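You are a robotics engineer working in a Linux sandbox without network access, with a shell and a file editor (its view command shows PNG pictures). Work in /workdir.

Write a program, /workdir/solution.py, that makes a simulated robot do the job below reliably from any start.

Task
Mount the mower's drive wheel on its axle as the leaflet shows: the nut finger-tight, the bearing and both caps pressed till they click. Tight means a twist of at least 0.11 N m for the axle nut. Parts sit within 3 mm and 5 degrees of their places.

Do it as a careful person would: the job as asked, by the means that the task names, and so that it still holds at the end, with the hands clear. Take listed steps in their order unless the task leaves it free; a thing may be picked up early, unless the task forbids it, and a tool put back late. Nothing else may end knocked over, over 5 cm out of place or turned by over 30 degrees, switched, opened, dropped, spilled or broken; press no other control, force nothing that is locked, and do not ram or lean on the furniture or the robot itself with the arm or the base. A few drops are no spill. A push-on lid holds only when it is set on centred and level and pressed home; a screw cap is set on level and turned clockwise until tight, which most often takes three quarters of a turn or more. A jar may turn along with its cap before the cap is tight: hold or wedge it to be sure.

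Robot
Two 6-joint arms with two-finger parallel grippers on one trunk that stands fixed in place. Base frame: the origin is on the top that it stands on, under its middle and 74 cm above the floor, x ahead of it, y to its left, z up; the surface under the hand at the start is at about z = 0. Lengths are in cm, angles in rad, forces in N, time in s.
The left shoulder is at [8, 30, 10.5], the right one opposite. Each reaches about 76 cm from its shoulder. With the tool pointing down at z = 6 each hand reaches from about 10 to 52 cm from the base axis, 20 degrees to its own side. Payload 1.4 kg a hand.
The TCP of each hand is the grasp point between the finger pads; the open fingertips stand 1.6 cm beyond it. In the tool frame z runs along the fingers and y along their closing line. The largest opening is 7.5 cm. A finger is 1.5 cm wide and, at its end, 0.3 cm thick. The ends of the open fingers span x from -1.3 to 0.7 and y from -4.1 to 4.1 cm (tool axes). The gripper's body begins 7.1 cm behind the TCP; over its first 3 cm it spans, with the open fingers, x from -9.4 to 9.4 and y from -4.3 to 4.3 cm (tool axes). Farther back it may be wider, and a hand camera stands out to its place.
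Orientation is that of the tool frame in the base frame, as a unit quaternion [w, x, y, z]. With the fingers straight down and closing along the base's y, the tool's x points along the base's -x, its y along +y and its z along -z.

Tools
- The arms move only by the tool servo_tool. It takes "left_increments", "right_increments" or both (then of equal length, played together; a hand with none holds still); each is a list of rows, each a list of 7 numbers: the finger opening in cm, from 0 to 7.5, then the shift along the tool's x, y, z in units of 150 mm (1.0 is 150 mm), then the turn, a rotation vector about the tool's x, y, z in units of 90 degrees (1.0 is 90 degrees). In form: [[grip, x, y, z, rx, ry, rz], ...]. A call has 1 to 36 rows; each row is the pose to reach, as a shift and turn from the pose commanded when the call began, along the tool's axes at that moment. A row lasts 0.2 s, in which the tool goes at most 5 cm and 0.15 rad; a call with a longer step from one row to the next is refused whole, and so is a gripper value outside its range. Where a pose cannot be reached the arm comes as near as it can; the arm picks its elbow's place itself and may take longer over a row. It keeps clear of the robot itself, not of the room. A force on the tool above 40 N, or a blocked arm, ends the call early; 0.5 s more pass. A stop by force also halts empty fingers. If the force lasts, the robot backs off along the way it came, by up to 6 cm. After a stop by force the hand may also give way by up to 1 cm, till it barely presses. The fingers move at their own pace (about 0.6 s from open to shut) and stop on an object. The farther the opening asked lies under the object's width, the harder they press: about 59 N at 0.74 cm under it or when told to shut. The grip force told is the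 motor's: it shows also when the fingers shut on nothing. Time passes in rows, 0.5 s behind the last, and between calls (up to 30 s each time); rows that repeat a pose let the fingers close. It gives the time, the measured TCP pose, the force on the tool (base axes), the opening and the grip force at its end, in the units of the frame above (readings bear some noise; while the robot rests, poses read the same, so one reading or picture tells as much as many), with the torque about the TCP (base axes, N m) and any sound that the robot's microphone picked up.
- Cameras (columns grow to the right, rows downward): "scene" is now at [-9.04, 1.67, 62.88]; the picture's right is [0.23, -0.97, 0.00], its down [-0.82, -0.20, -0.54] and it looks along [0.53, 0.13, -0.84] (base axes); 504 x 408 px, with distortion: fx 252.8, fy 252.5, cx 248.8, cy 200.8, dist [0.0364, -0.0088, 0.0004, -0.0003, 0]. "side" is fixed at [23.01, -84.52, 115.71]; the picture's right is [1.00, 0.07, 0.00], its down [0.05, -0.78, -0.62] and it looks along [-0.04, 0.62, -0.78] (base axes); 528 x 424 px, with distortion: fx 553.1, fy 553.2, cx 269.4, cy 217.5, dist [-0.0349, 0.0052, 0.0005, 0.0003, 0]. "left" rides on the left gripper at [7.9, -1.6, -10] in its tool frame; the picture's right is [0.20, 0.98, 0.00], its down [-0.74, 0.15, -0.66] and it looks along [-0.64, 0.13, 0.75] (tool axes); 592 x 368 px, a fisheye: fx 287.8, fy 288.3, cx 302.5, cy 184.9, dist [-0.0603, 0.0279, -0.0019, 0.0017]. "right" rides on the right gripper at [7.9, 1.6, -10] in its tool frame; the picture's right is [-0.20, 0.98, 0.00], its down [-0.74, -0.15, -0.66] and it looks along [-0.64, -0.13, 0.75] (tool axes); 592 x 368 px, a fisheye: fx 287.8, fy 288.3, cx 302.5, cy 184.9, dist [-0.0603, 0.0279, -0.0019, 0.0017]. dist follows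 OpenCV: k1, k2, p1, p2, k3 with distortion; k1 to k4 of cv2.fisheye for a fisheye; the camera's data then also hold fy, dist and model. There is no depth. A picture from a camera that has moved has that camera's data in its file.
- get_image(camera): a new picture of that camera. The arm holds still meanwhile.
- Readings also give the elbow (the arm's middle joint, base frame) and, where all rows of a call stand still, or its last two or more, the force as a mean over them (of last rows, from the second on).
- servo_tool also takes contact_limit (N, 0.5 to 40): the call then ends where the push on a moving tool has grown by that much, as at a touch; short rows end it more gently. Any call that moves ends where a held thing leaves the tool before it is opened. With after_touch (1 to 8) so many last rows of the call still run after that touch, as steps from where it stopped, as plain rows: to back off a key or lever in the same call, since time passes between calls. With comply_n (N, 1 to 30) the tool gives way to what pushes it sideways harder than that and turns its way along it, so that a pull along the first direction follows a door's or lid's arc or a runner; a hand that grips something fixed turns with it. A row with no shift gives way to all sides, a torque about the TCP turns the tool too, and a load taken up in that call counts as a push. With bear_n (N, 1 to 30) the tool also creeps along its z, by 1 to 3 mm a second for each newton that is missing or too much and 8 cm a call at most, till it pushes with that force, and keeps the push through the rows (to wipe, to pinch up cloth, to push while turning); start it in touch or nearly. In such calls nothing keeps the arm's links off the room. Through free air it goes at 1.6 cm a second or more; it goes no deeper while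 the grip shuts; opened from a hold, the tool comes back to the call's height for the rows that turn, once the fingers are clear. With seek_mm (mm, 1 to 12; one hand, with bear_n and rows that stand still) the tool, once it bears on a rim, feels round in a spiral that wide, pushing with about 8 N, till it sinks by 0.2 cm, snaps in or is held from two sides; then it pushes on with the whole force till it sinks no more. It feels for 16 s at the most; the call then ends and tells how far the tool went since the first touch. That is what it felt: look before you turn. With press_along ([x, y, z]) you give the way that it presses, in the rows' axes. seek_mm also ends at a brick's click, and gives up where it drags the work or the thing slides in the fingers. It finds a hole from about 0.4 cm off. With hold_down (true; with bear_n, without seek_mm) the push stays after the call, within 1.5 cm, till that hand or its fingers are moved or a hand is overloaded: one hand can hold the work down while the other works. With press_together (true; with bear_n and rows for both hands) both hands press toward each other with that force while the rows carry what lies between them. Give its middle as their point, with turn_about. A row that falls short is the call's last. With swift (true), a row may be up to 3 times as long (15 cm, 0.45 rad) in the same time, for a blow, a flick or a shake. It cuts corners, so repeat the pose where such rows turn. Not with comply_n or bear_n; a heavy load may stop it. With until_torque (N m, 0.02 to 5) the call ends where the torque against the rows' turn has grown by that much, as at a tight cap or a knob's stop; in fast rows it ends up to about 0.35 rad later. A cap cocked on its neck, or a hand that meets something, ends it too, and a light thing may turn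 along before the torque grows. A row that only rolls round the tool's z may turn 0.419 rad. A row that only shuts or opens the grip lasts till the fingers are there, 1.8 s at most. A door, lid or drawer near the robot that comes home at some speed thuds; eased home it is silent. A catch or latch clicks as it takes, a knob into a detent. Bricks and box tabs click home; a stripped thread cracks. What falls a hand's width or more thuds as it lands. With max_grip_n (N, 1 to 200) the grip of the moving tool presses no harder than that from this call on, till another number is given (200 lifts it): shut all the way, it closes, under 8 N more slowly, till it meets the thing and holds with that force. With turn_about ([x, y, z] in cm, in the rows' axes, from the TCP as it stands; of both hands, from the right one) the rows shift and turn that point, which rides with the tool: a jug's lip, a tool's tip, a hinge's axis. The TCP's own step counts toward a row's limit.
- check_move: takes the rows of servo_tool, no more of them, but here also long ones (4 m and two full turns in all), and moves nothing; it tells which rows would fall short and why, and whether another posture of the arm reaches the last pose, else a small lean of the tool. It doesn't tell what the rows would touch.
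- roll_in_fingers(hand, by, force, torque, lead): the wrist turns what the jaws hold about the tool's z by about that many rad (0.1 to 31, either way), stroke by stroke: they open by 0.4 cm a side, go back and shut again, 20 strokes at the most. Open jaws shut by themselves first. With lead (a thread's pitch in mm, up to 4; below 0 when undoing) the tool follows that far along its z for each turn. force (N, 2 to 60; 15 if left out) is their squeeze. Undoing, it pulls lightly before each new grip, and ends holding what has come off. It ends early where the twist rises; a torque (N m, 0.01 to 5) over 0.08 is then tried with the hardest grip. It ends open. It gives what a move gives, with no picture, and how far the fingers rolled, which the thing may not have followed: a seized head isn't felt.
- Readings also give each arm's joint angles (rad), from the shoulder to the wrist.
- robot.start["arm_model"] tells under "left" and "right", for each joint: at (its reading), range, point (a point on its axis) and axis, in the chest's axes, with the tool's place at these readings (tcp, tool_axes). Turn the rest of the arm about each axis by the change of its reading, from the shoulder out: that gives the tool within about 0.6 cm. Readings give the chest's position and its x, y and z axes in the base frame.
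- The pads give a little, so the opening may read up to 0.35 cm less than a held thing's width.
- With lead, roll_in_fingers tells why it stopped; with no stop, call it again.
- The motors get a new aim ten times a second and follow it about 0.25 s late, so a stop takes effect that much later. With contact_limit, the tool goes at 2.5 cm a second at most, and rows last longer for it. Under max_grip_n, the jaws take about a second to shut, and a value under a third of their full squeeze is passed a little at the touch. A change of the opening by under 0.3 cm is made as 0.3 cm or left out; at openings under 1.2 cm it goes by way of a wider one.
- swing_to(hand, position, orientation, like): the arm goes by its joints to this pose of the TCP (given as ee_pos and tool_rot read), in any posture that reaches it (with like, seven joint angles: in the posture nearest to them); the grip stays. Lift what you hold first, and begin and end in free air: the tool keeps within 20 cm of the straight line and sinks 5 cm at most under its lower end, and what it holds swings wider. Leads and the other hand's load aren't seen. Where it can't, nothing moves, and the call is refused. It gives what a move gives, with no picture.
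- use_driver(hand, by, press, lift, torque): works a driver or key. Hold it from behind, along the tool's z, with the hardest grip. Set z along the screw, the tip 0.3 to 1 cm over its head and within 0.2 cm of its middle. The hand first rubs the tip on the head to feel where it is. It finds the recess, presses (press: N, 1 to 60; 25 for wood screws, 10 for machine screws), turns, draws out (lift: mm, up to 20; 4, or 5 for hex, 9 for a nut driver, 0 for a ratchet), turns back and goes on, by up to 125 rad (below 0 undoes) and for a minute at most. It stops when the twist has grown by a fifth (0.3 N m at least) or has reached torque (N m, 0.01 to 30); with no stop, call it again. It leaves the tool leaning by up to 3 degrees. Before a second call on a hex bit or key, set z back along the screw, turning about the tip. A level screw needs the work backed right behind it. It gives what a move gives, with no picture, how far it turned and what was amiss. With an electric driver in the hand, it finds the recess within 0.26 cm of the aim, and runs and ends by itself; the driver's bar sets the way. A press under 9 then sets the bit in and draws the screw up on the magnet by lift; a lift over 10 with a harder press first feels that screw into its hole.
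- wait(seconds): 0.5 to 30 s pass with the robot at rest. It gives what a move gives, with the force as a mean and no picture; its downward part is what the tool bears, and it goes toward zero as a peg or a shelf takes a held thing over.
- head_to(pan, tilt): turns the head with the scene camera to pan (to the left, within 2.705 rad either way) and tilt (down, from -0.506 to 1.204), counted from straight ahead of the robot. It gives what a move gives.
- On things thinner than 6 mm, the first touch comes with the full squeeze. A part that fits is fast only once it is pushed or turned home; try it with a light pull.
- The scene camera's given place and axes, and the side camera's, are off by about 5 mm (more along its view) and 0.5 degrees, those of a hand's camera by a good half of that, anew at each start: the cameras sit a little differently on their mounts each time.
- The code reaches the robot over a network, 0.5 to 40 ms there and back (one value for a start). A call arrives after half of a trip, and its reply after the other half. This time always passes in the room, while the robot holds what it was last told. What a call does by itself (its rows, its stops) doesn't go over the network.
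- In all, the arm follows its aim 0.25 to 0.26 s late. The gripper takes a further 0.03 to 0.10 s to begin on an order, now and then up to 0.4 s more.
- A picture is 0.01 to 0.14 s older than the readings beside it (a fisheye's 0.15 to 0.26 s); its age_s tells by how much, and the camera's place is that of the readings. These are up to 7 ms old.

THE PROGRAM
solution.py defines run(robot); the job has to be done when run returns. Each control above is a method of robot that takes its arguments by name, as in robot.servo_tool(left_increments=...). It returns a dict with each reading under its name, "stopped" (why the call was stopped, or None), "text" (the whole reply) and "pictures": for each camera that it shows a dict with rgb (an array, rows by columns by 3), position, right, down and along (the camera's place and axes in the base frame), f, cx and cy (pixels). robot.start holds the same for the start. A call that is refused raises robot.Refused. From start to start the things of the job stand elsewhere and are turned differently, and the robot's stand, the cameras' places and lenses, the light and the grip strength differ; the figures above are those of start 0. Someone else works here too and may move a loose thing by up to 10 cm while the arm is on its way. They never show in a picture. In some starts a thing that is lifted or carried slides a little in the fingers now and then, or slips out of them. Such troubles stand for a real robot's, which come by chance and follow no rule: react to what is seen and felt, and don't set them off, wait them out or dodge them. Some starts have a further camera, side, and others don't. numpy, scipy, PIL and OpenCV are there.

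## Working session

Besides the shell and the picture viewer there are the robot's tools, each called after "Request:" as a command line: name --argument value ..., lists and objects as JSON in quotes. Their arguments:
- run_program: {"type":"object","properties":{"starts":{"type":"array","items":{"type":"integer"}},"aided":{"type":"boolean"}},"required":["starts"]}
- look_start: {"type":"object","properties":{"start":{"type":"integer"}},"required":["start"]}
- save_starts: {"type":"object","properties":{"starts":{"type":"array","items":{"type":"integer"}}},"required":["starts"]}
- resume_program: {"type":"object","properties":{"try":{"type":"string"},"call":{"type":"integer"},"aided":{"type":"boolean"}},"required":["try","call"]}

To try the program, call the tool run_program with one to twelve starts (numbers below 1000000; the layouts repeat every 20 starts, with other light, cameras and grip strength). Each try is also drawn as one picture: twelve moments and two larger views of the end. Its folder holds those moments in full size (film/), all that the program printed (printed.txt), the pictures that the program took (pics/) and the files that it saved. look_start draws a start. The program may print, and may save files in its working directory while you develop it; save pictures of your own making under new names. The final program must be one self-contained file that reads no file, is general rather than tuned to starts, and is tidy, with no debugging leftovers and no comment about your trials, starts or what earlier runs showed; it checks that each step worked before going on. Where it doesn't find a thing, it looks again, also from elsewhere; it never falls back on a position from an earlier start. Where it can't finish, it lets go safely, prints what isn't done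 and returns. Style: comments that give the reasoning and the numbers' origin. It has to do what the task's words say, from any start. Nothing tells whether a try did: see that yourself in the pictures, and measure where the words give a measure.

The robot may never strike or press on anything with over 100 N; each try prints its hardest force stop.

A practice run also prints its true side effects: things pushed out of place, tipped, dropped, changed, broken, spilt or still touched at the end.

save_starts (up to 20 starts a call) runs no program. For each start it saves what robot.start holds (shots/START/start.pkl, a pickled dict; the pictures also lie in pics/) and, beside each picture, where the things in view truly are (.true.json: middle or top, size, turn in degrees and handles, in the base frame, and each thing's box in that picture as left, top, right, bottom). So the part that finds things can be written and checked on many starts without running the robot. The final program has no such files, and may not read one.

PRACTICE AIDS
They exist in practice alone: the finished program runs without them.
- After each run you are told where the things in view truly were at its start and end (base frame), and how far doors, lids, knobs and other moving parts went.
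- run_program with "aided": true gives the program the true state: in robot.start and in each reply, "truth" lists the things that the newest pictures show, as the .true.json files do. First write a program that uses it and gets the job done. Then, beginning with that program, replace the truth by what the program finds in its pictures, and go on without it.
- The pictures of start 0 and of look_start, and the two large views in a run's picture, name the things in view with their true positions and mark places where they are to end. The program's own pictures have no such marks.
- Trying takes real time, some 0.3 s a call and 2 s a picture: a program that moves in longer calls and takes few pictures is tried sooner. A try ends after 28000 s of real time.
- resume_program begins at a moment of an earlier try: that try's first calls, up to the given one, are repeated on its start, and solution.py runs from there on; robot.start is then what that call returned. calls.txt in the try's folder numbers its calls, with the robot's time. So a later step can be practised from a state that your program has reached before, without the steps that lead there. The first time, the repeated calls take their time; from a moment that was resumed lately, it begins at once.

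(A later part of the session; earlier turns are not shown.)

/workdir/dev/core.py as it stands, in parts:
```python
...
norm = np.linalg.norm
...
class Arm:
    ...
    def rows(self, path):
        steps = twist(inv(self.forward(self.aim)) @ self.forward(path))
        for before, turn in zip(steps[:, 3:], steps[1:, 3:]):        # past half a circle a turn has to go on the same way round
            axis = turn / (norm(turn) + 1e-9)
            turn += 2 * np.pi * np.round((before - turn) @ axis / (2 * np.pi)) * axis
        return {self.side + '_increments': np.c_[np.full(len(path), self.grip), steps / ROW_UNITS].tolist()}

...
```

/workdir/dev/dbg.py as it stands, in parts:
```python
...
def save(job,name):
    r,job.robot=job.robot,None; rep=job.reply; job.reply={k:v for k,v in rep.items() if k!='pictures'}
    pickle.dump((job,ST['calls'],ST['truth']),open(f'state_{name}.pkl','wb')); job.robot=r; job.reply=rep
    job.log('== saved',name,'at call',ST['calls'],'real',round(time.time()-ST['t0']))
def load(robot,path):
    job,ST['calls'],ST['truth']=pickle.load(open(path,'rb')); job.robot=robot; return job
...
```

View /tmp/m.png

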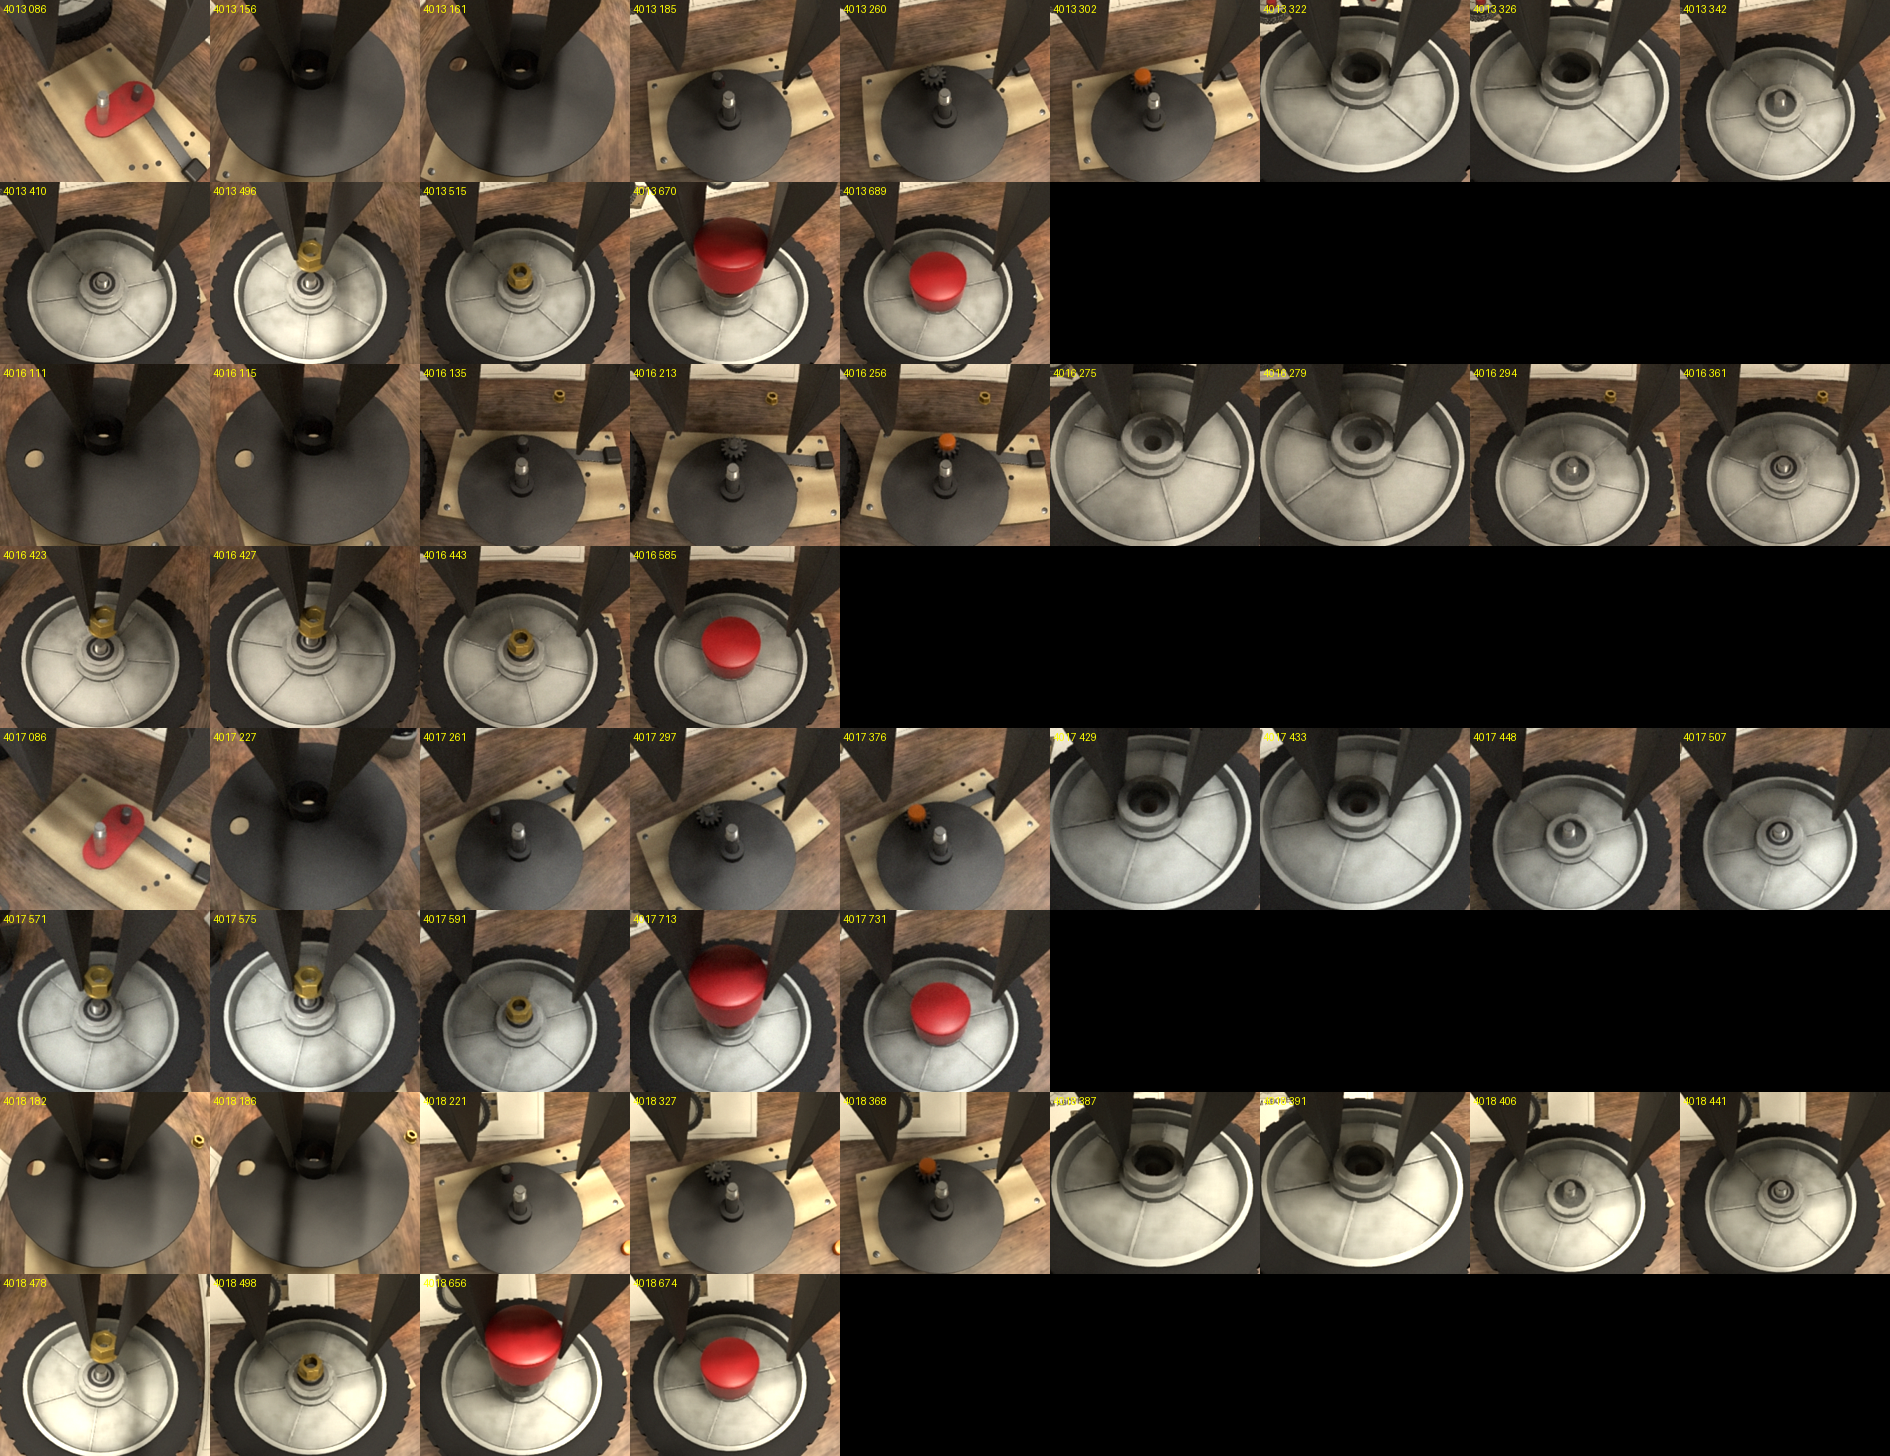

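Request:
run_program --starts '[4000,4001,4002,4003,4004,4005,4006,4007,4008,4009]'

```text
start 4000: the program ran to its end; ended at 901 s after 552 calls; force stops 0; side effects: none; picture: runs/067_start4000/film.png
truly, at the start (base frame, cm): dust shield middle [43.4, -21.3, 0.8], turned -85.0 degrees; pinion gear middle [36.3, 16.4, 0.7], turned 13.0 degrees; drive wheel middle [29.0, 44.9, 2.2], turned -28.0 degrees; pinion cap middle [28.9, -14.9, 0.5], turned 43.0 degrees; wheel bearing middle [42.4, 3.8, 0.6], turned 32.0 degrees; axle nut middle [30.4, -35.9, 0.6], turned 153.0 degrees; hub cap middle [11.6, -3.9, 1.5], turned 25.0 degrees; wheel leaflet middle [57.9, 20.5, 13.3], turned -84.0 degrees; carburetor middle [35.7, -49.5, 2.6], turned -102.0 degrees; hank of rope middle [64.0, -33.0, 4.4], turned -84.0 degrees; insulator block middle [25.7, -49.3, 0.7], turned -82.0 degrees; spacer plate middle [38.5, -60.0, 1.6], turned -90.0 degrees; carburetor gasket middle [32.0, -60.0, 1.5], turned -90.0 degrees; gasket stand middle [32.0, -60.0, 0.7], turned -90.0 degrees; port gasket middle [25.5, -60.0, 1.5], turned -90.0 degrees; paint can middle [61.0, 64.0, 7.9], turned -70.0 degrees
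truly, at the end (base frame, cm): dust shield middle [26.5, 16.0, 3.1], turned -91.0 degrees; drive wheel middle [26.5, 16.0, 4.9], turned -88.0 degrees; pinion cap middle [31.5, 16.0, 4.5], turned 79.0 degrees; wheel bearing middle [26.5, 16.0, 6.7], turned 92.0 degrees; axle nut middle [26.5, 16.0, 8.0], turned 100.0 degrees; hub cap middle [26.5, 16.0, 7.6], turned 65.0 degrees; insulator block middle [25.7, -49.3, 0.7], turned -82.0 degrees; port gasket middle [25.5, -60.0, 1.5], turned -90.0 degrees; carburetor gasket middle [32.0, -60.0, 1.5], turned -90.0 degrees; gasket stand middle [32.0, -60.0, 0.7], turned -90.0 degrees; carburetor middle [35.7, -49.5, 2.6], turned -102.0 degrees; spacer plate middle [38.5, -60.0, 1.6], turned -90.0 degrees
The drive wheel is mounted.

start 4001: the program ran to its end; ended at 829 s after 515 calls; force stops 0; side effects: none; picture: runs/067_start4001/film.png
truly, at the start (base frame, cm): dust shield middle [32.7, -5.4, 0.8], turned -83.0 degrees; pinion gear middle [45.9, 24.8, 0.7], turned 4.0 degrees; drive wheel middle [24.8, 53.2, 2.2], turned 34.0 degrees; pinion cap middle [23.0, 26.1, 0.5], turned 138.0 degrees; wheel bearing middle [16.9, 17.9, 0.6], turned -138.0 degrees; axle nut middle [13.7, -11.0, 0.6], turned 89.0 degrees; hub cap middle [48.9, -6.4, 1.5], turned -66.0 degrees; carburetor middle [40.7, -39.5, 2.6], turned -102.0 degrees; insulator block middle [30.7, -39.3, 0.7], turned -82.0 degrees; carburetor gasket middle [37.0, -50.0, 1.5], turned -90.0 degrees; wheel leaflet middle [63.1, 34.1, 13.3], turned -80.0 degrees; spacer plate middle [43.5, -50.0, 1.6], turned -90.0 degrees; gasket stand middle [37.0, -50.0, 0.7], turned -90.0 degrees; port gasket middle [30.5, -50.0, 1.5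], turned -90.0 degrees; hank of rope middle [69.0, -23.0, 4.4], turned -84.0 degrees
truly, at the end (base frame, cm): dust shield middle [31.5, 26.1, 3.1], turned -91.0 degrees; pinion gear middle [36.5, 26.0, 3.3], turned 81.0 degrees; drive wheel middle [31.5, 26.0, 4.9], turned -26.0 degrees; pinion cap middle [36.5, 26.0, 4.5], turned -162.0 degrees; wheel bearing middle [31.5, 26.0, 6.7], turned -169.0 degrees; hub cap middle [31.5, 26.0, 7.6], turned 24.0 degrees; port gasket middle [30.5, -50.0, 1.5], turned -90.0 degrees; insulator block middle [30.7, -39.3, 0.7], turned -82.0 degrees; carburetor gasket middle [37.0, -50.0, 1.5], turned -90.0 degrees; gasket stand middle [37.0, -50.0, 0.7], turned -90.0 degrees; carburetor middle [40.7, -39.5, 2.6], turned -102.0 degrees; spacer plate middle [43.5, -50.0, 1.6], turned -90.0 degrees; air cleaner base middle [30.5, -87.0, 0.6], turned -86.0 degrees
The drive wheel is mounted.

start 4002: the program ran to its end; ended at 877 s after 543 calls; force stops 0; side effects: none; picture: runs/067_start4002/film.png
truly, at the start (base frame, cm): dust shield middle [43.3, 15.3, 0.8], turned -74.0 degrees; pinion gear middle [17.3, 28.4, 0.7], turned 13.0 degrees; drive wheel middle [19.1, 62.4, 2.2], turned -138.0 degrees; pinion cap middle [25.6, 13.2, 0.5], turned -117.0 degrees; wheel bearing middle [22.3, 22.8, 0.6], turned -28.0 degrees; axle nut middle [23.7, -9.4, 0.6], turned 6.0 degrees; hub cap middle [18.4, 2.8, 1.5], turned -144.0 degrees; carburetor middle [40.7, -29.5, 2.6], turned -102.0 degrees; insulator block middle [30.7, -29.3, 0.7], turned -82.0 degrees; carburetor gasket middle [37.0, -40.0, 1.5], turned -90.0 degrees; spacer plate middle [43.5, -40.0, 1.6], turned -90.0 degrees;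 gasket stand middle [37.0, -40.0, 0.7], turned -90.0 degrees; port gasket middle [30.5, -40.0, 1.5], turned -90.0 degrees; wheel leaflet middle [64.5, 33.9, 13.3], turned -89.0 degrees; hank of rope middle [69.0, -13.0, 4.4], turned -84.0 degrees; carburetor leaflet middle [65.9, -63.0, 13.3], turned -90.0 degrees
truly, at the end (base frame, cm): dust shield middle [31.5, 36.1, 3.1], turned -91.0 degrees; pinion gear middle [36.5, 36.0, 3.3], turned -39.0 degrees; drive wheel middle [31.5, 36.0, 4.9], turned 159.0 degrees; pinion cap middle [36.5, 36.0, 4.5], turned -78.0 degrees; wheel bearing middle [31.5, 36.0, 6.7], turned -25.0 degrees; axle nut middle [31.5, 36.0, 8.0], turned -91.0 degrees; hub cap middle [31.5, 36.0, 7.6], turned -110.0 degrees; port gasket middle [30.5, -40.0, 1.5], turned -90.0 degrees; carburetor gasket middle [37.0, -40.0, 1.5], turned -90.0 degrees; insulator block middle [30.7, -29.3, 0.7], turned -82.0 degrees; gasket stand middle [37.0, -40.0, 0.7], turned -90.0 degrees; spacer plate middle [43.5, -40.0, 1.6], turned -90.0 degrees; carburetor middle [40.7, -29.5, 2.6], turned -102.0 degrees; air cleaner base middle [30.5, -77.0, 0.6], turned -86.0 degrees; foam pad middle [39.5, -77.0, 0.5], turned -85.0 degrees
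Trouble: the left arm was stopped: stopped in row 7 (left hand): the held thing left the tool; the commanded pose is now the measured one
The drive wheel is mounted.

start 4003: the program ran to its end; ended at 995 s after 608 calls; force stops 0; side effects: none; picture: runs/067_start4003/film.png
truly, at the start (base frame, cm): dust shield middle [35.9, -6.4, 0.8], turned 139.0 degrees; pinion gear middle [20.0, -0.7, 0.7], turned 26.0 degrees; drive wheel middle [37.2, 36.6, 2.2], turned 100.0 degrees; pinion cap middle [25.2, 10.6, 0.5], turned 125.0 degrees; wheel bearing middle [27.0, -22.4, 0.6], turned -172.0 degrees; axle nut middle [26.3, -36.9, 0.6], turned 123.0 degrees; hub cap middle [37.4, -27.9, 1.5], turned 105.0 degrees; carburetor middle [40.7, -49.5, 2.6], turned -102.0 degrees; insulator block middle [30.7, -49.3, 0.7], turned -82.0 degrees; hank of rope middle [69.0, -33.0, 4.4], turned -84.0 degrees; wheel leaflet middle [64.4, 10.0, 13.3], turned -95.0 degrees; carburetor gasket middle [37.0, -60.0, 1.5], turned -90.0 degrees; spacer plate middle [43.5, -60.0, 1.6], turned -90.0 degrees; gasket stand middle [37.0, -60.0, 0.7], turned -90.0 degrees; port gasket middle [30.5, -60.0, 1.5], turned -90.0 degrees; paint can middle [66.0, 64.0, 7.9], turned -70.0 degrees
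truly, at the end (base frame, cm): dust shield middle [31.5, 16.0, 3.1], turned -90.0 degrees; pinion gear middle [36.5, 16.0, 3.3], turned 70.0 degrees; drive wheel middle [31.5, 16.0, 4.9], turned 64.0 degrees; pinion cap middle [36.5, 16.0, 4.5], turned -123.0 degrees; wheel bearing middle [31.5, 16.0, 6.7], turned 48.0 degrees; axle nut middle [31.5, 16.0, 8.0], turned -12.0 degrees; hub cap middle [31.5, 16.0, 7.6], turned -84.0 degrees; insulator block middle [30.7, -49.3, 0.7], turned -82.0 degrees; port gasket middle [30.5, -60.0, 1.5], turned -90.0 degrees; carburetor gasket middle [37.0, -60.0, 1.5], turned -90.0 degrees; gasket stand middle [37.0, -60.0, 0.7], turned -90.0 degrees; carburetor middle [40.7, -49.5, 2.6], turned -102.0 degrees; spacer plate middle [43.5, -60.0, 1.6], turned -90.0 degrees
Trouble: the left arm was stopped: stopped in row 6 (left hand): the held thing left the tool; the commanded pose is now the measured one
The drive wheel is mounted.

start 4004: the program ran to its end; ended at 854 s after 512 calls; force stops 0; side effects: none; picture: runs/067_start4004/film.png
truly, at the start (base frame, cm): dust shield middle [43.7, -1.6, 0.8], turned 40.0 degrees; pinion gear middle [19.5, 14.0, 0.7], turned 169.0 degrees; drive wheel middle [31.8, 61.1, 2.2], turned -48.0 degrees; pinion cap middle [20.7, -13.1, 0.5], turned 139.0 degrees; wheel bearing middle [25.9, -2.0, 0.6], turned 148.0 degrees; axle nut middle [30.5, -17.5, 0.6], turned -115.0 degrees; hub cap middle [36.2, -24.4, 1.5], turned -92.0 degrees; carburetor middle [40.7, -39.5, 2.6], turned -102.0 degrees; insulator block middle [30.7, -39.3, 0.7], turned -82.0 degrees; carburetor gasket middle [37.0, -50.0, 1.5], turned -90.0 degrees; spacer plate middle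 [43.5, -50.0, 1.6], turned -90.0 degrees; gasket stand middle [37.0, -50.0, 0.7], turned -90.0 degrees; port gasket middle [30.5, -50.0, 1.5], turned -90.0 degrees; wheel leaflet middle [65.8, 26.6, 13.3], turned -89.0 degrees; hank of rope middle [69.0, -23.0, 4.4], turned -84.0 degrees
truly, at the end (base frame, cm): dust shield middle [31.5, 26.0, 3.1], turned -90.0 degrees; pinion gear middle [36.5, 26.0, 3.3], turned -134.0 degrees; drive wheel middle [31.5, 26.0, 4.9], turned -109.0 degrees; pinion cap middle [36.5, 26.0, 4.5], turned -161.0 degrees; wheel bearing middle [31.5, 26.0, 6.7], turned 169.0 degrees; hub cap middle [31.5, 26.0, 7.6], turned 27.0 degrees; port gasket middle [30.5, -50.0, 1.5], turned -90.0 degrees; insulator block middle [30.7, -39.3, 0.7], turned -82.0 degrees; carburetor gasket middle [37.0, -50.0, 1.5], turned -90.0 degrees; gasket stand middle [37.0, -50.0, 0.7], turned -90.0 degrees; carburetor middle [40.7, -39.5, 2.6], turned -102.0 degrees; spacer plate middle [43.5, -50.0, 1.6], turned -90.0 degrees
The drive wheel is mounted.

start 4005: the program ran to its end; ended at 1011 s after 627 calls; force stops 0; side effects: none; picture: runs/067_start4005/film.png
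truly, at the start (base frame, cm): dust shield middle [31.3, -6.4, 0.8], turned -162.0 degrees; pinion gear middle [41.5, -23.3, 0.7], turned 51.0 degrees; drive wheel middle [27.1, 45.3, 2.2], turned 66.0 degrees; pinion cap middle [45.3, -2.5, 0.5], turned 154.0 degrees; wheel bearing middle [19.6, -22.3, 0.6], turned 59.0 degrees; axle nut middle [12.5, 12.1, 0.6], turned -138.0 degrees; hub cap middle [12.4, -5.3, 1.5], turned 59.0 degrees; carburetor middle [35.7, -49.5, 2.6], turned -102.0 degrees; wheel leaflet middle [60.2, 13.8, 13.3], turned -89.0 degrees; hank of rope middle [64.0, -33.0, 4.4], turned -84.0 degrees; insulator block middle [25.7, -49.3, 0.7], turned -82.0 degrees; spacer plate middle [38.5, -60.0, 1.6], turned -90.0 degrees; carburetor gasket middle [32.0, -60.0, 1.5], turned -90.0 degrees; gasket stand middle [32.0, -60.0, 0.7], turned -90.0 degrees; port gasket middle [25.5, -60.0, 1.5], turned -90.0 degrees; paint can middle [61.0, 64.0, 7.9], turned -70.0 degrees
truly, at the end (base frame, cm): dust shield middle [26.5, 16.1, 3.1], turned -91.0 degrees; pinion gear middle [31.5, 16.0, 3.3], turned -162.0 degrees; drive wheel middle [26.5, 16.0, 4.9], turned 5.0 degrees; pinion cap middle [31.5, 16.0, 4.5], turned -26.0 degrees; axle nut middle [26.5, 16.0, 8.0], turned -18.0 degrees; hub cap middle [26.5, 16.0, 7.6], turned 89.0 degrees; insulator block middle [25.7, -49.3, 0.7], turned -82.0 degrees; port gasket middle [25.5, -60.0, 1.5], turned -90.0 degrees; carburetor gasket middle [32.0, -60.0, 1.5], turned -90.0 degrees; gasket stand middle [32.0, -60.0, 0.7], turned -90.0 degrees; carburetor middle [35.7, -49.5, 2.6], turned -102.0 degrees; spacer plate middle [38.5, -60.0, 1.6], turned -90.0 degrees
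Trouble: the axle nut has not caught its thread
The drive wheel is mounted.

start 4006: the program ran to its end; ended at 926 s after 547 calls; force stops 0; side effects: none; picture: runs/067_start4006/film.png
truly, at the start (base frame, cm): dust shield middle [41.5, -11.1, 0.8], turned -157.0 degrees; pinion gear middle [47.4, 11.3, 0.7], turned -16.0 degrees; drive wheel middle [30.3, 38.0, 2.2], turned -166.0 degrees; pinion cap middle [49.5, 18.4, 0.5], turned -132.0 degrees; wheel bearing middle [28.2, -31.2, 0.6], turned -169.0 degrees; axle nut middle [20.1, -1.3, 0.6], turned -131.0 degrees; hub cap middle [48.8, -28.6, 1.5], turned -95.0 degrees; carburetor middle [40.7, -49.5, 2.6], turned -102.0 degrees; insulator block middle [30.7, -49.3, 0.7], turned -82.0 degrees; hank of rope middle [69.0, -33.0, 4.4], turned -84.0 degrees; wheel leaflet middle [66.3, 10.2, 13.3], turned -91.0 degrees; carburetor gasket middle [37.0, -60.0, 1.5], turned -90.0 degrees; spacer plate middle [43.5, -60.0, 1.6], turned -90.0 degrees; gasket stand middle [37.0, -60.0, 0.7], turned -90.0 degrees; port gasket middle [30.5, -60.0, 1.5], turned -90.0 degrees; paint can middle [66.0, 64.0, 7.9], turned -70.0 degrees
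truly, at the end (base frame, cm): dust shield middle [31.5, 16.1, 3.1], turned -89.0 degrees; pinion gear middle [36.5, 16.0, 3.3], turned -7.0 degrees; drive wheel middle [31.5, 16.0, 4.9], turned 154.0 degrees; pinion cap middle [36.5, 16.0, 4.5], turned -62.0 degrees; wheel bearing middle [31.5, 16.0, 6.7], turned 84.0 degrees; axle nut middle [31.5, 16.0, 8.0], turned -13.0 degrees; hub cap middle [31.5, 16.0, 7.6], turned 16.0 degrees; insulator block middle [30.7, -49.3, 0.7], turned -82.0 degrees; port gasket middle [30.5, -60.0, 1.5], turned -90.0 degrees; carburetor gasket middle [37.0, -60.0, 1.5], turned -90.0 degrees; gasket stand middle [37.0, -60.0, 0.7], turned -90.0 degrees; carburetor middle [40.7, -49.5, 2.6], turned -102.0 degrees; spacer plate middle [43.5, -60.0, 1.6], turned -90.0 degrees
The drive wheel is mounted.

start 4007: the program ran to its end; ended at 911 s after 552 calls; force stops 0; side effects: none; picture: runs/067_start4007/film.png
truly, at the start (base frame, cm): dust shield middle [41.7, -9.4, 0.8], turned -178.0 degrees; pinion gear middle [27.8, -18.7, 0.7], turned 88.0 degrees; drive wheel middle [29.7, 48.0, 2.2], turned 3.0 degrees; pinion cap middle [37.9, 9.9, 0.5], turned 178.0 degrees; wheel bearing middle [20.7, 17.8, 0.6], turned -111.0 degrees; axle nut middle [25.7, -11.7, 0.6], turned 103.0 degrees; hub cap middle [28.2, 2.7, 1.5], turned 162.0 degrees; carburetor middle [40.7, -39.5, 2.6], turned -102.0 degrees; insulator block middle [30.7, -39.3, 0.7], turned -82.0 degrees; carburetor gasket middle [37.0, -50.0, 1.5], turned -90.0 degrees; spacer plate middle [43.5, -50.0, 1.6], turned -90.0 degrees; gasket stand middle [37.0, -50.0, 0.7], turned -90.0 degrees; port gasket middle [30.5, -50.0, 1.5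], turned -90.0 degrees; wheel leaflet middle [62.8, 16.0, 13.3], turned -85.0 degrees; hank of rope middle [69.0, -23.0, 4.4], turned -84.0 degrees
truly, at the end (base frame, cm): dust shield middle [31.5, 26.0, 3.1], turned -90.0 degrees; pinion gear middle [36.5, 26.0, 3.3], turned 153.0 degrees; drive wheel middle [31.5, 26.0, 4.9], turned -47.0 degrees; pinion cap middle [36.5, 26.0, 4.5], turned -125.0 degrees; wheel bearing middle [31.5, 26.0, 6.7], turned -60.0 degrees; axle nut middle [31.5, 26.0, 8.0], turned 5.0 degrees; hub cap middle [31.5, 26.0, 7.6], turned -158.0 degrees; port gasket middle [30.5, -50.0, 1.5], turned -90.0 degrees; insulator block middle [30.7, -39.3, 0.7], turned -82.0 degrees; carburetor gasket middle [37.0, -50.0, 1.5], turned -90.0 degrees; gasket stand middle [37.0, -50.0, 0.7], turned -90.0 degrees; carburetor middle [40.7, -39.5, 2.6], turned -102.0 degrees; spacer plate middle [43.5, -50.0, 1.6], turned -90.0 degrees
The drive wheel is mounted.

start 4008: the program ran to its end; ended at 1019 s after 624 calls; force stops 0; side effects: none; picture: runs/067_start4008/film.png
truly, at the start (base frame, cm): dust shield middle [33.5, -13.2, 0.8], turned 166.0 degrees; pinion gear middle [54.6, -5.5, 0.7], turned 16.0 degrees; drive wheel middle [34.6, 37.3, 2.2], turned 56.0 degrees; pinion cap middle [25.1, -33.0, 0.5], turned 144.0 degrees; wheel bearing middle [33.7, -1.4, 0.6], turned 179.0 degrees; axle nut middle [45.6, 2.5, 0.6], turned -28.0 degrees; hub cap middle [47.2, -37.8, 1.5], turned -122.0 degrees; carburetor middle [40.7, -49.5, 2.6], turned -102.0 degrees; wheel leaflet middle [63.5, 21.0, 13.3], turned -93.0 degrees; insulator block middle [30.7, -49.3, 0.7], turned -82.0 degrees; hank of rope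 middle [69.0, -33.0, 4.4], turned -84.0 degrees; carburetor gasket middle [37.0, -60.0, 1.5], turned -90.0 degrees; spacer plate middle [43.5, -60.0, 1.6], turned -90.0 degrees; gasket stand middle [37.0, -60.0, 0.7], turned -90.0 degrees; port gasket middle [30.5, -60.0, 1.5], turned -90.0 degrees; paint can middle [66.0, 64.0, 7.9], turned -70.0 degrees
truly, at the end (base frame, cm): dust shield middle [31.5, 16.1, 3.1], turned -90.0 degrees; drive wheel middle [31.5, 16.0, 4.9], turned 16.0 degrees; pinion cap middle [36.5, 16.0, 4.5], turned -86.0 degrees; wheel bearing middle [31.5, 16.0, 6.7], turned -151.0 degrees; axle nut middle [31.5, 16.0, 8.0], turned 171.0 degrees; hub cap middle [31.5, 16.0, 7.6], turned -1.0 degrees; insulator block middle [30.7, -49.3, 0.7], turned -82.0 degrees; port gasket middle [30.5, -60.0, 1.5], turned -90.0 degrees; carburetor gasket middle [37.0, -60.0, 1.5], turned -90.0 degrees; gasket stand middle [37.0, -60.0, 0.7], turned -90.0 degrees; carburetor middle [40.7, -49.5, 2.6], turned -102.0 degrees; spacer plate middle [43.5, -60.0, 1.6], turned -90.0 degrees
The drive wheel is mounted.

start 4009: the program ran to its end; ended at 947 s after 731 calls; force stops 0; side effects: none; picture: runs/067_start4009/film.png
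truly, at the start (base frame, cm): dust shield middle [26.6, -16.3, 0.8], turned -78.0 degrees; pinion gear middle [40.4, 19.8, 0.7], turned 141.0 degrees; drive wheel middle [60.5, 22.1, 2.2], turned 26.0 degrees; pinion cap middle [23.4, 14.4, 0.5], turned -80.0 degrees; wheel bearing middle [11.0, -19.6, 0.6], turned 51.0 degrees; axle nut middle [17.5, -35.0, 0.6], turned -149.0 degrees; hub cap middle [12.3, 16.8, 1.5], turned -40.0 degrees; hank of rope middle [25.5, -50.9, 4.4], turned -129.0 degrees; wheel leaflet middle [62.5, -10.5, 13.3], turned -136.0 degrees; carburetor middle [-6.2, -42.6, 2.6], turned -147.0 degrees
truly, at the end (base frame, cm): dust shield middle [33.6, 10.3, 3.1], turned -135.0 degrees; pinion gear middle [37.1, 6.7, 3.3], turned 15.0 degrees; drive wheel middle [33.6, 10.2, 4.9], turned 12.0 degrees; pinion cap middle [37.1, 6.7, 4.5], turned -84.0 degrees; wheel bearing middle [33.6, 10.2, 6.7], turned -178.0 degrees; hub cap middle [33.6, 10.2, 7.6], turned -75.0 degrees; hank of rope middle [25.5, -50.9, 4.4], turned -129.0 degrees; carburetor middle [-6.2, -42.6, 2.6], turned -147.0 degrees; spacer plate middle [-11.6, -52.0, 1.6], turned -135.0 degrees; insulator block middle [-13.2, -35.4, 0.7], turned -127.0 degrees; carburetor gasket middle [-16.2, -47.4, 1.5], turned -135.0 degrees; gasket stand middle [-16.3, -47.4, 0.7], turned -135.0 degrees; port gasket middle [-20.8, -42.8, 1.5], turned -135.0 degrees
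Trouble: the wheel bearing lies out of reach
The drive wheel is mounted.
```

```bash
cd /workdir && md5sum solution.py dev/fallback6.py; grep -vE "^[0-9]+ [0-9.]+ s (servo_tool|get_image|check_move|head_to|swing_to)$" runs/066_start4014/calls.txt | head -5; ls runs/066_start4014 runs/066_start4014/film | tr '\n' ' '
```

```text
8ccd25f2047f8dadfe7c8677fddf8e53  solution.py
8ccd25f2047f8dadfe7c8677fddf8e53  dev/fallback6.py
runs/066_start4014: calls.txt film film.png pics printed.txt solution.py  runs/066_start4014/film: 00_0s.png 01_27s.png 02_76s.png 03_138s.png 04_196s.png 05_280s.png 06_373s.png 07_486s.png 08_602s.png 09_752s.png 10_930s.png 11_1089s.png 
```

```bash
cd /workdir && cat > /tmp/sheet2.py <<'E'
import glob,json,numpy as np
from PIL import Image,ImageDraw
def tile(f,tag):
    m=Image.open(f[:-4]+'png').convert('RGB').rotate(180).crop((196,158,396,338)).resize((140,126)).point(lambda v:min(255,v*1.4))
    ImageDraw.Draw(m).text((2,2),tag+' '+f.split('/')[-1][:3],fill=(255,255,0)); return m
def over(run,axle):
    out=[]
    for f in sorted(glob.glob(f'runs/{run}/pics/*_left.json')):
        p=np.array(json.load(open(f))['position'])
        if np.linalg.norm(p[:2]-axle)<13 and p[2]>21.5: out.append(f)
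    return out
N=11; rows=[]
for run,ax in [('067_start4000',(26.5,16)),('067_start4001',(31.5,26)),('067_start4004',(31.5,26)),('067_start4005',(26.5,16)),('067_start4008',(31.5,16)),('067_start4009',(33.6,10.2))]:
    fs=over(run,np.array(ax))[-12:]
    rows.append([tile(f,run[-4:]) for f in fs])
o=Image.new('RGB',(12*140,len(rows)*126))
for r,row in enumerate(rows):
    for c,m in enumerate(row): o.paste(m,(c*140,r*126))
o.save('/tmp/m.png')
print([f.split('/')[-1][:3] for f in over('066_start4014',np.array((31.5,16)))])
E
python3 /tmp/sheet2.py
```

```text
['000', '009', '063', '072', '077', '086', '177', '200', '282', '325', '354', '358', '373', '441', '511', '515', '531', '588', '696', '715']
```

View /tmp/m.png

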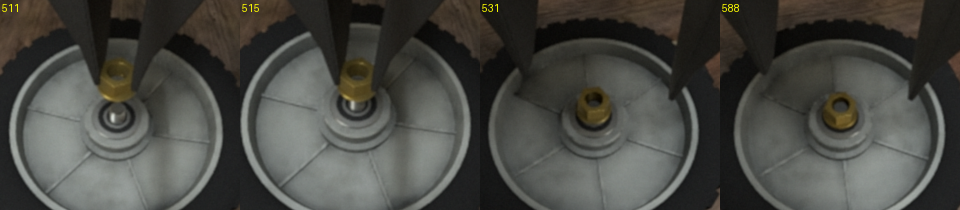

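```bash
cd /workdir && md5sum solution.py runs/066_start4010/solution.py runs/067_start4009/solution.py && grep -cE "DBG|pickle|open\(|truth" solution.py; cat runs/066_*/printed.txt runs/067_*/printed.txt | sed -E 's/stopped in row [0-9]+ \((left|right) hand\)//; s/the (left|right) arm/arm/; s/the (dust shield|axle nut|wheel bearing) is not to be/a part is not to be/' | cut -c1-90 | sort | uniq -c; python3 - <<'E'
import glob
from PIL import Image,ImageDraw
fs=[f for f in sorted(glob.glob('/workdir/runs/066_start4014/pics/*_left.png')) if 510<int(f.split('/')[-1][:3])<600]
o=Image.new('RGB',(240*len(fs),210))
for i,f in enumerate(fs):
    m=Image.open(f).convert('RGB').rotate(180).crop((176,138,416,348)); ImageDraw.Draw(m).text((2,2),f.split('/')[-1][:3],fill=(255,255,0)); o.paste(m,(240*i,0))
o.save('/tmp/m.png')
E
sed -n 492,545p runs/066_start4014/calls.txt | tr '\n' ';' | sed 's/ s servo_tool//g; s/ s get_image/ IMG/g; s/ s check_move/ chk/g'
```

```text
8ccd25f2047f8dadfe7c8677fddf8e53  solution.py
8ccd25f2047f8dadfe7c8677fddf8e53  runs/066_start4010/solution.py
8ccd25f2047f8dadfe7c8677fddf8e53  runs/067_start4009/solution.py
0
     20 The drive wheel is mounted.
      4 Trouble: a part is not to be made out where it was seen
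      1 Trouble: arm was stopped: : the force on the tool passed its limit at 40 N (the readings a
      5 Trouble: arm was stopped: : the held thing left the tool; the commanded pose is now the me
      2 Trouble: the axle nut has not caught its thread
      1 Trouble: the wheel bearing lies out of reach
492 663.1;493 664.6;494 665.9;495 671.9;496 673.0;497 677.7;498 679.1;499 685.0;500 686.3;501 691.0;502 692.4;503 698.7;504 700.0;505 705.0;506 706.3;507 711.9;508 713.2;509 717.9;510 719.2;511 724.8;512 726.1;513 730.9;514 732.2;515 738.5;516 739.8;517 744.6;518 745.9;519 752.2;520 754.0;521 758.7;522 760.0;523 766.0;524 767.3;525 772.0;526 773.4;527 778.9;528 780.2;529 785.0;530 786.3;531 791.8;532 793.1;533 797.9;534 798.7;535 799.6;536 800.9;537 802.7;538 802.7 chk;539 803.2 chk;540 806.3;541 806.4 IMG;542 807.0 chk;543 810.1;544 811.6;545 813.2;
```

View /tmp/m.png

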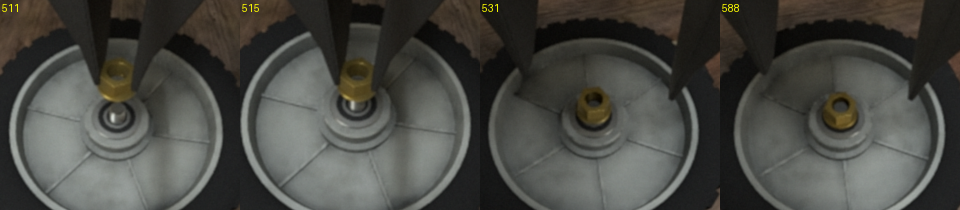

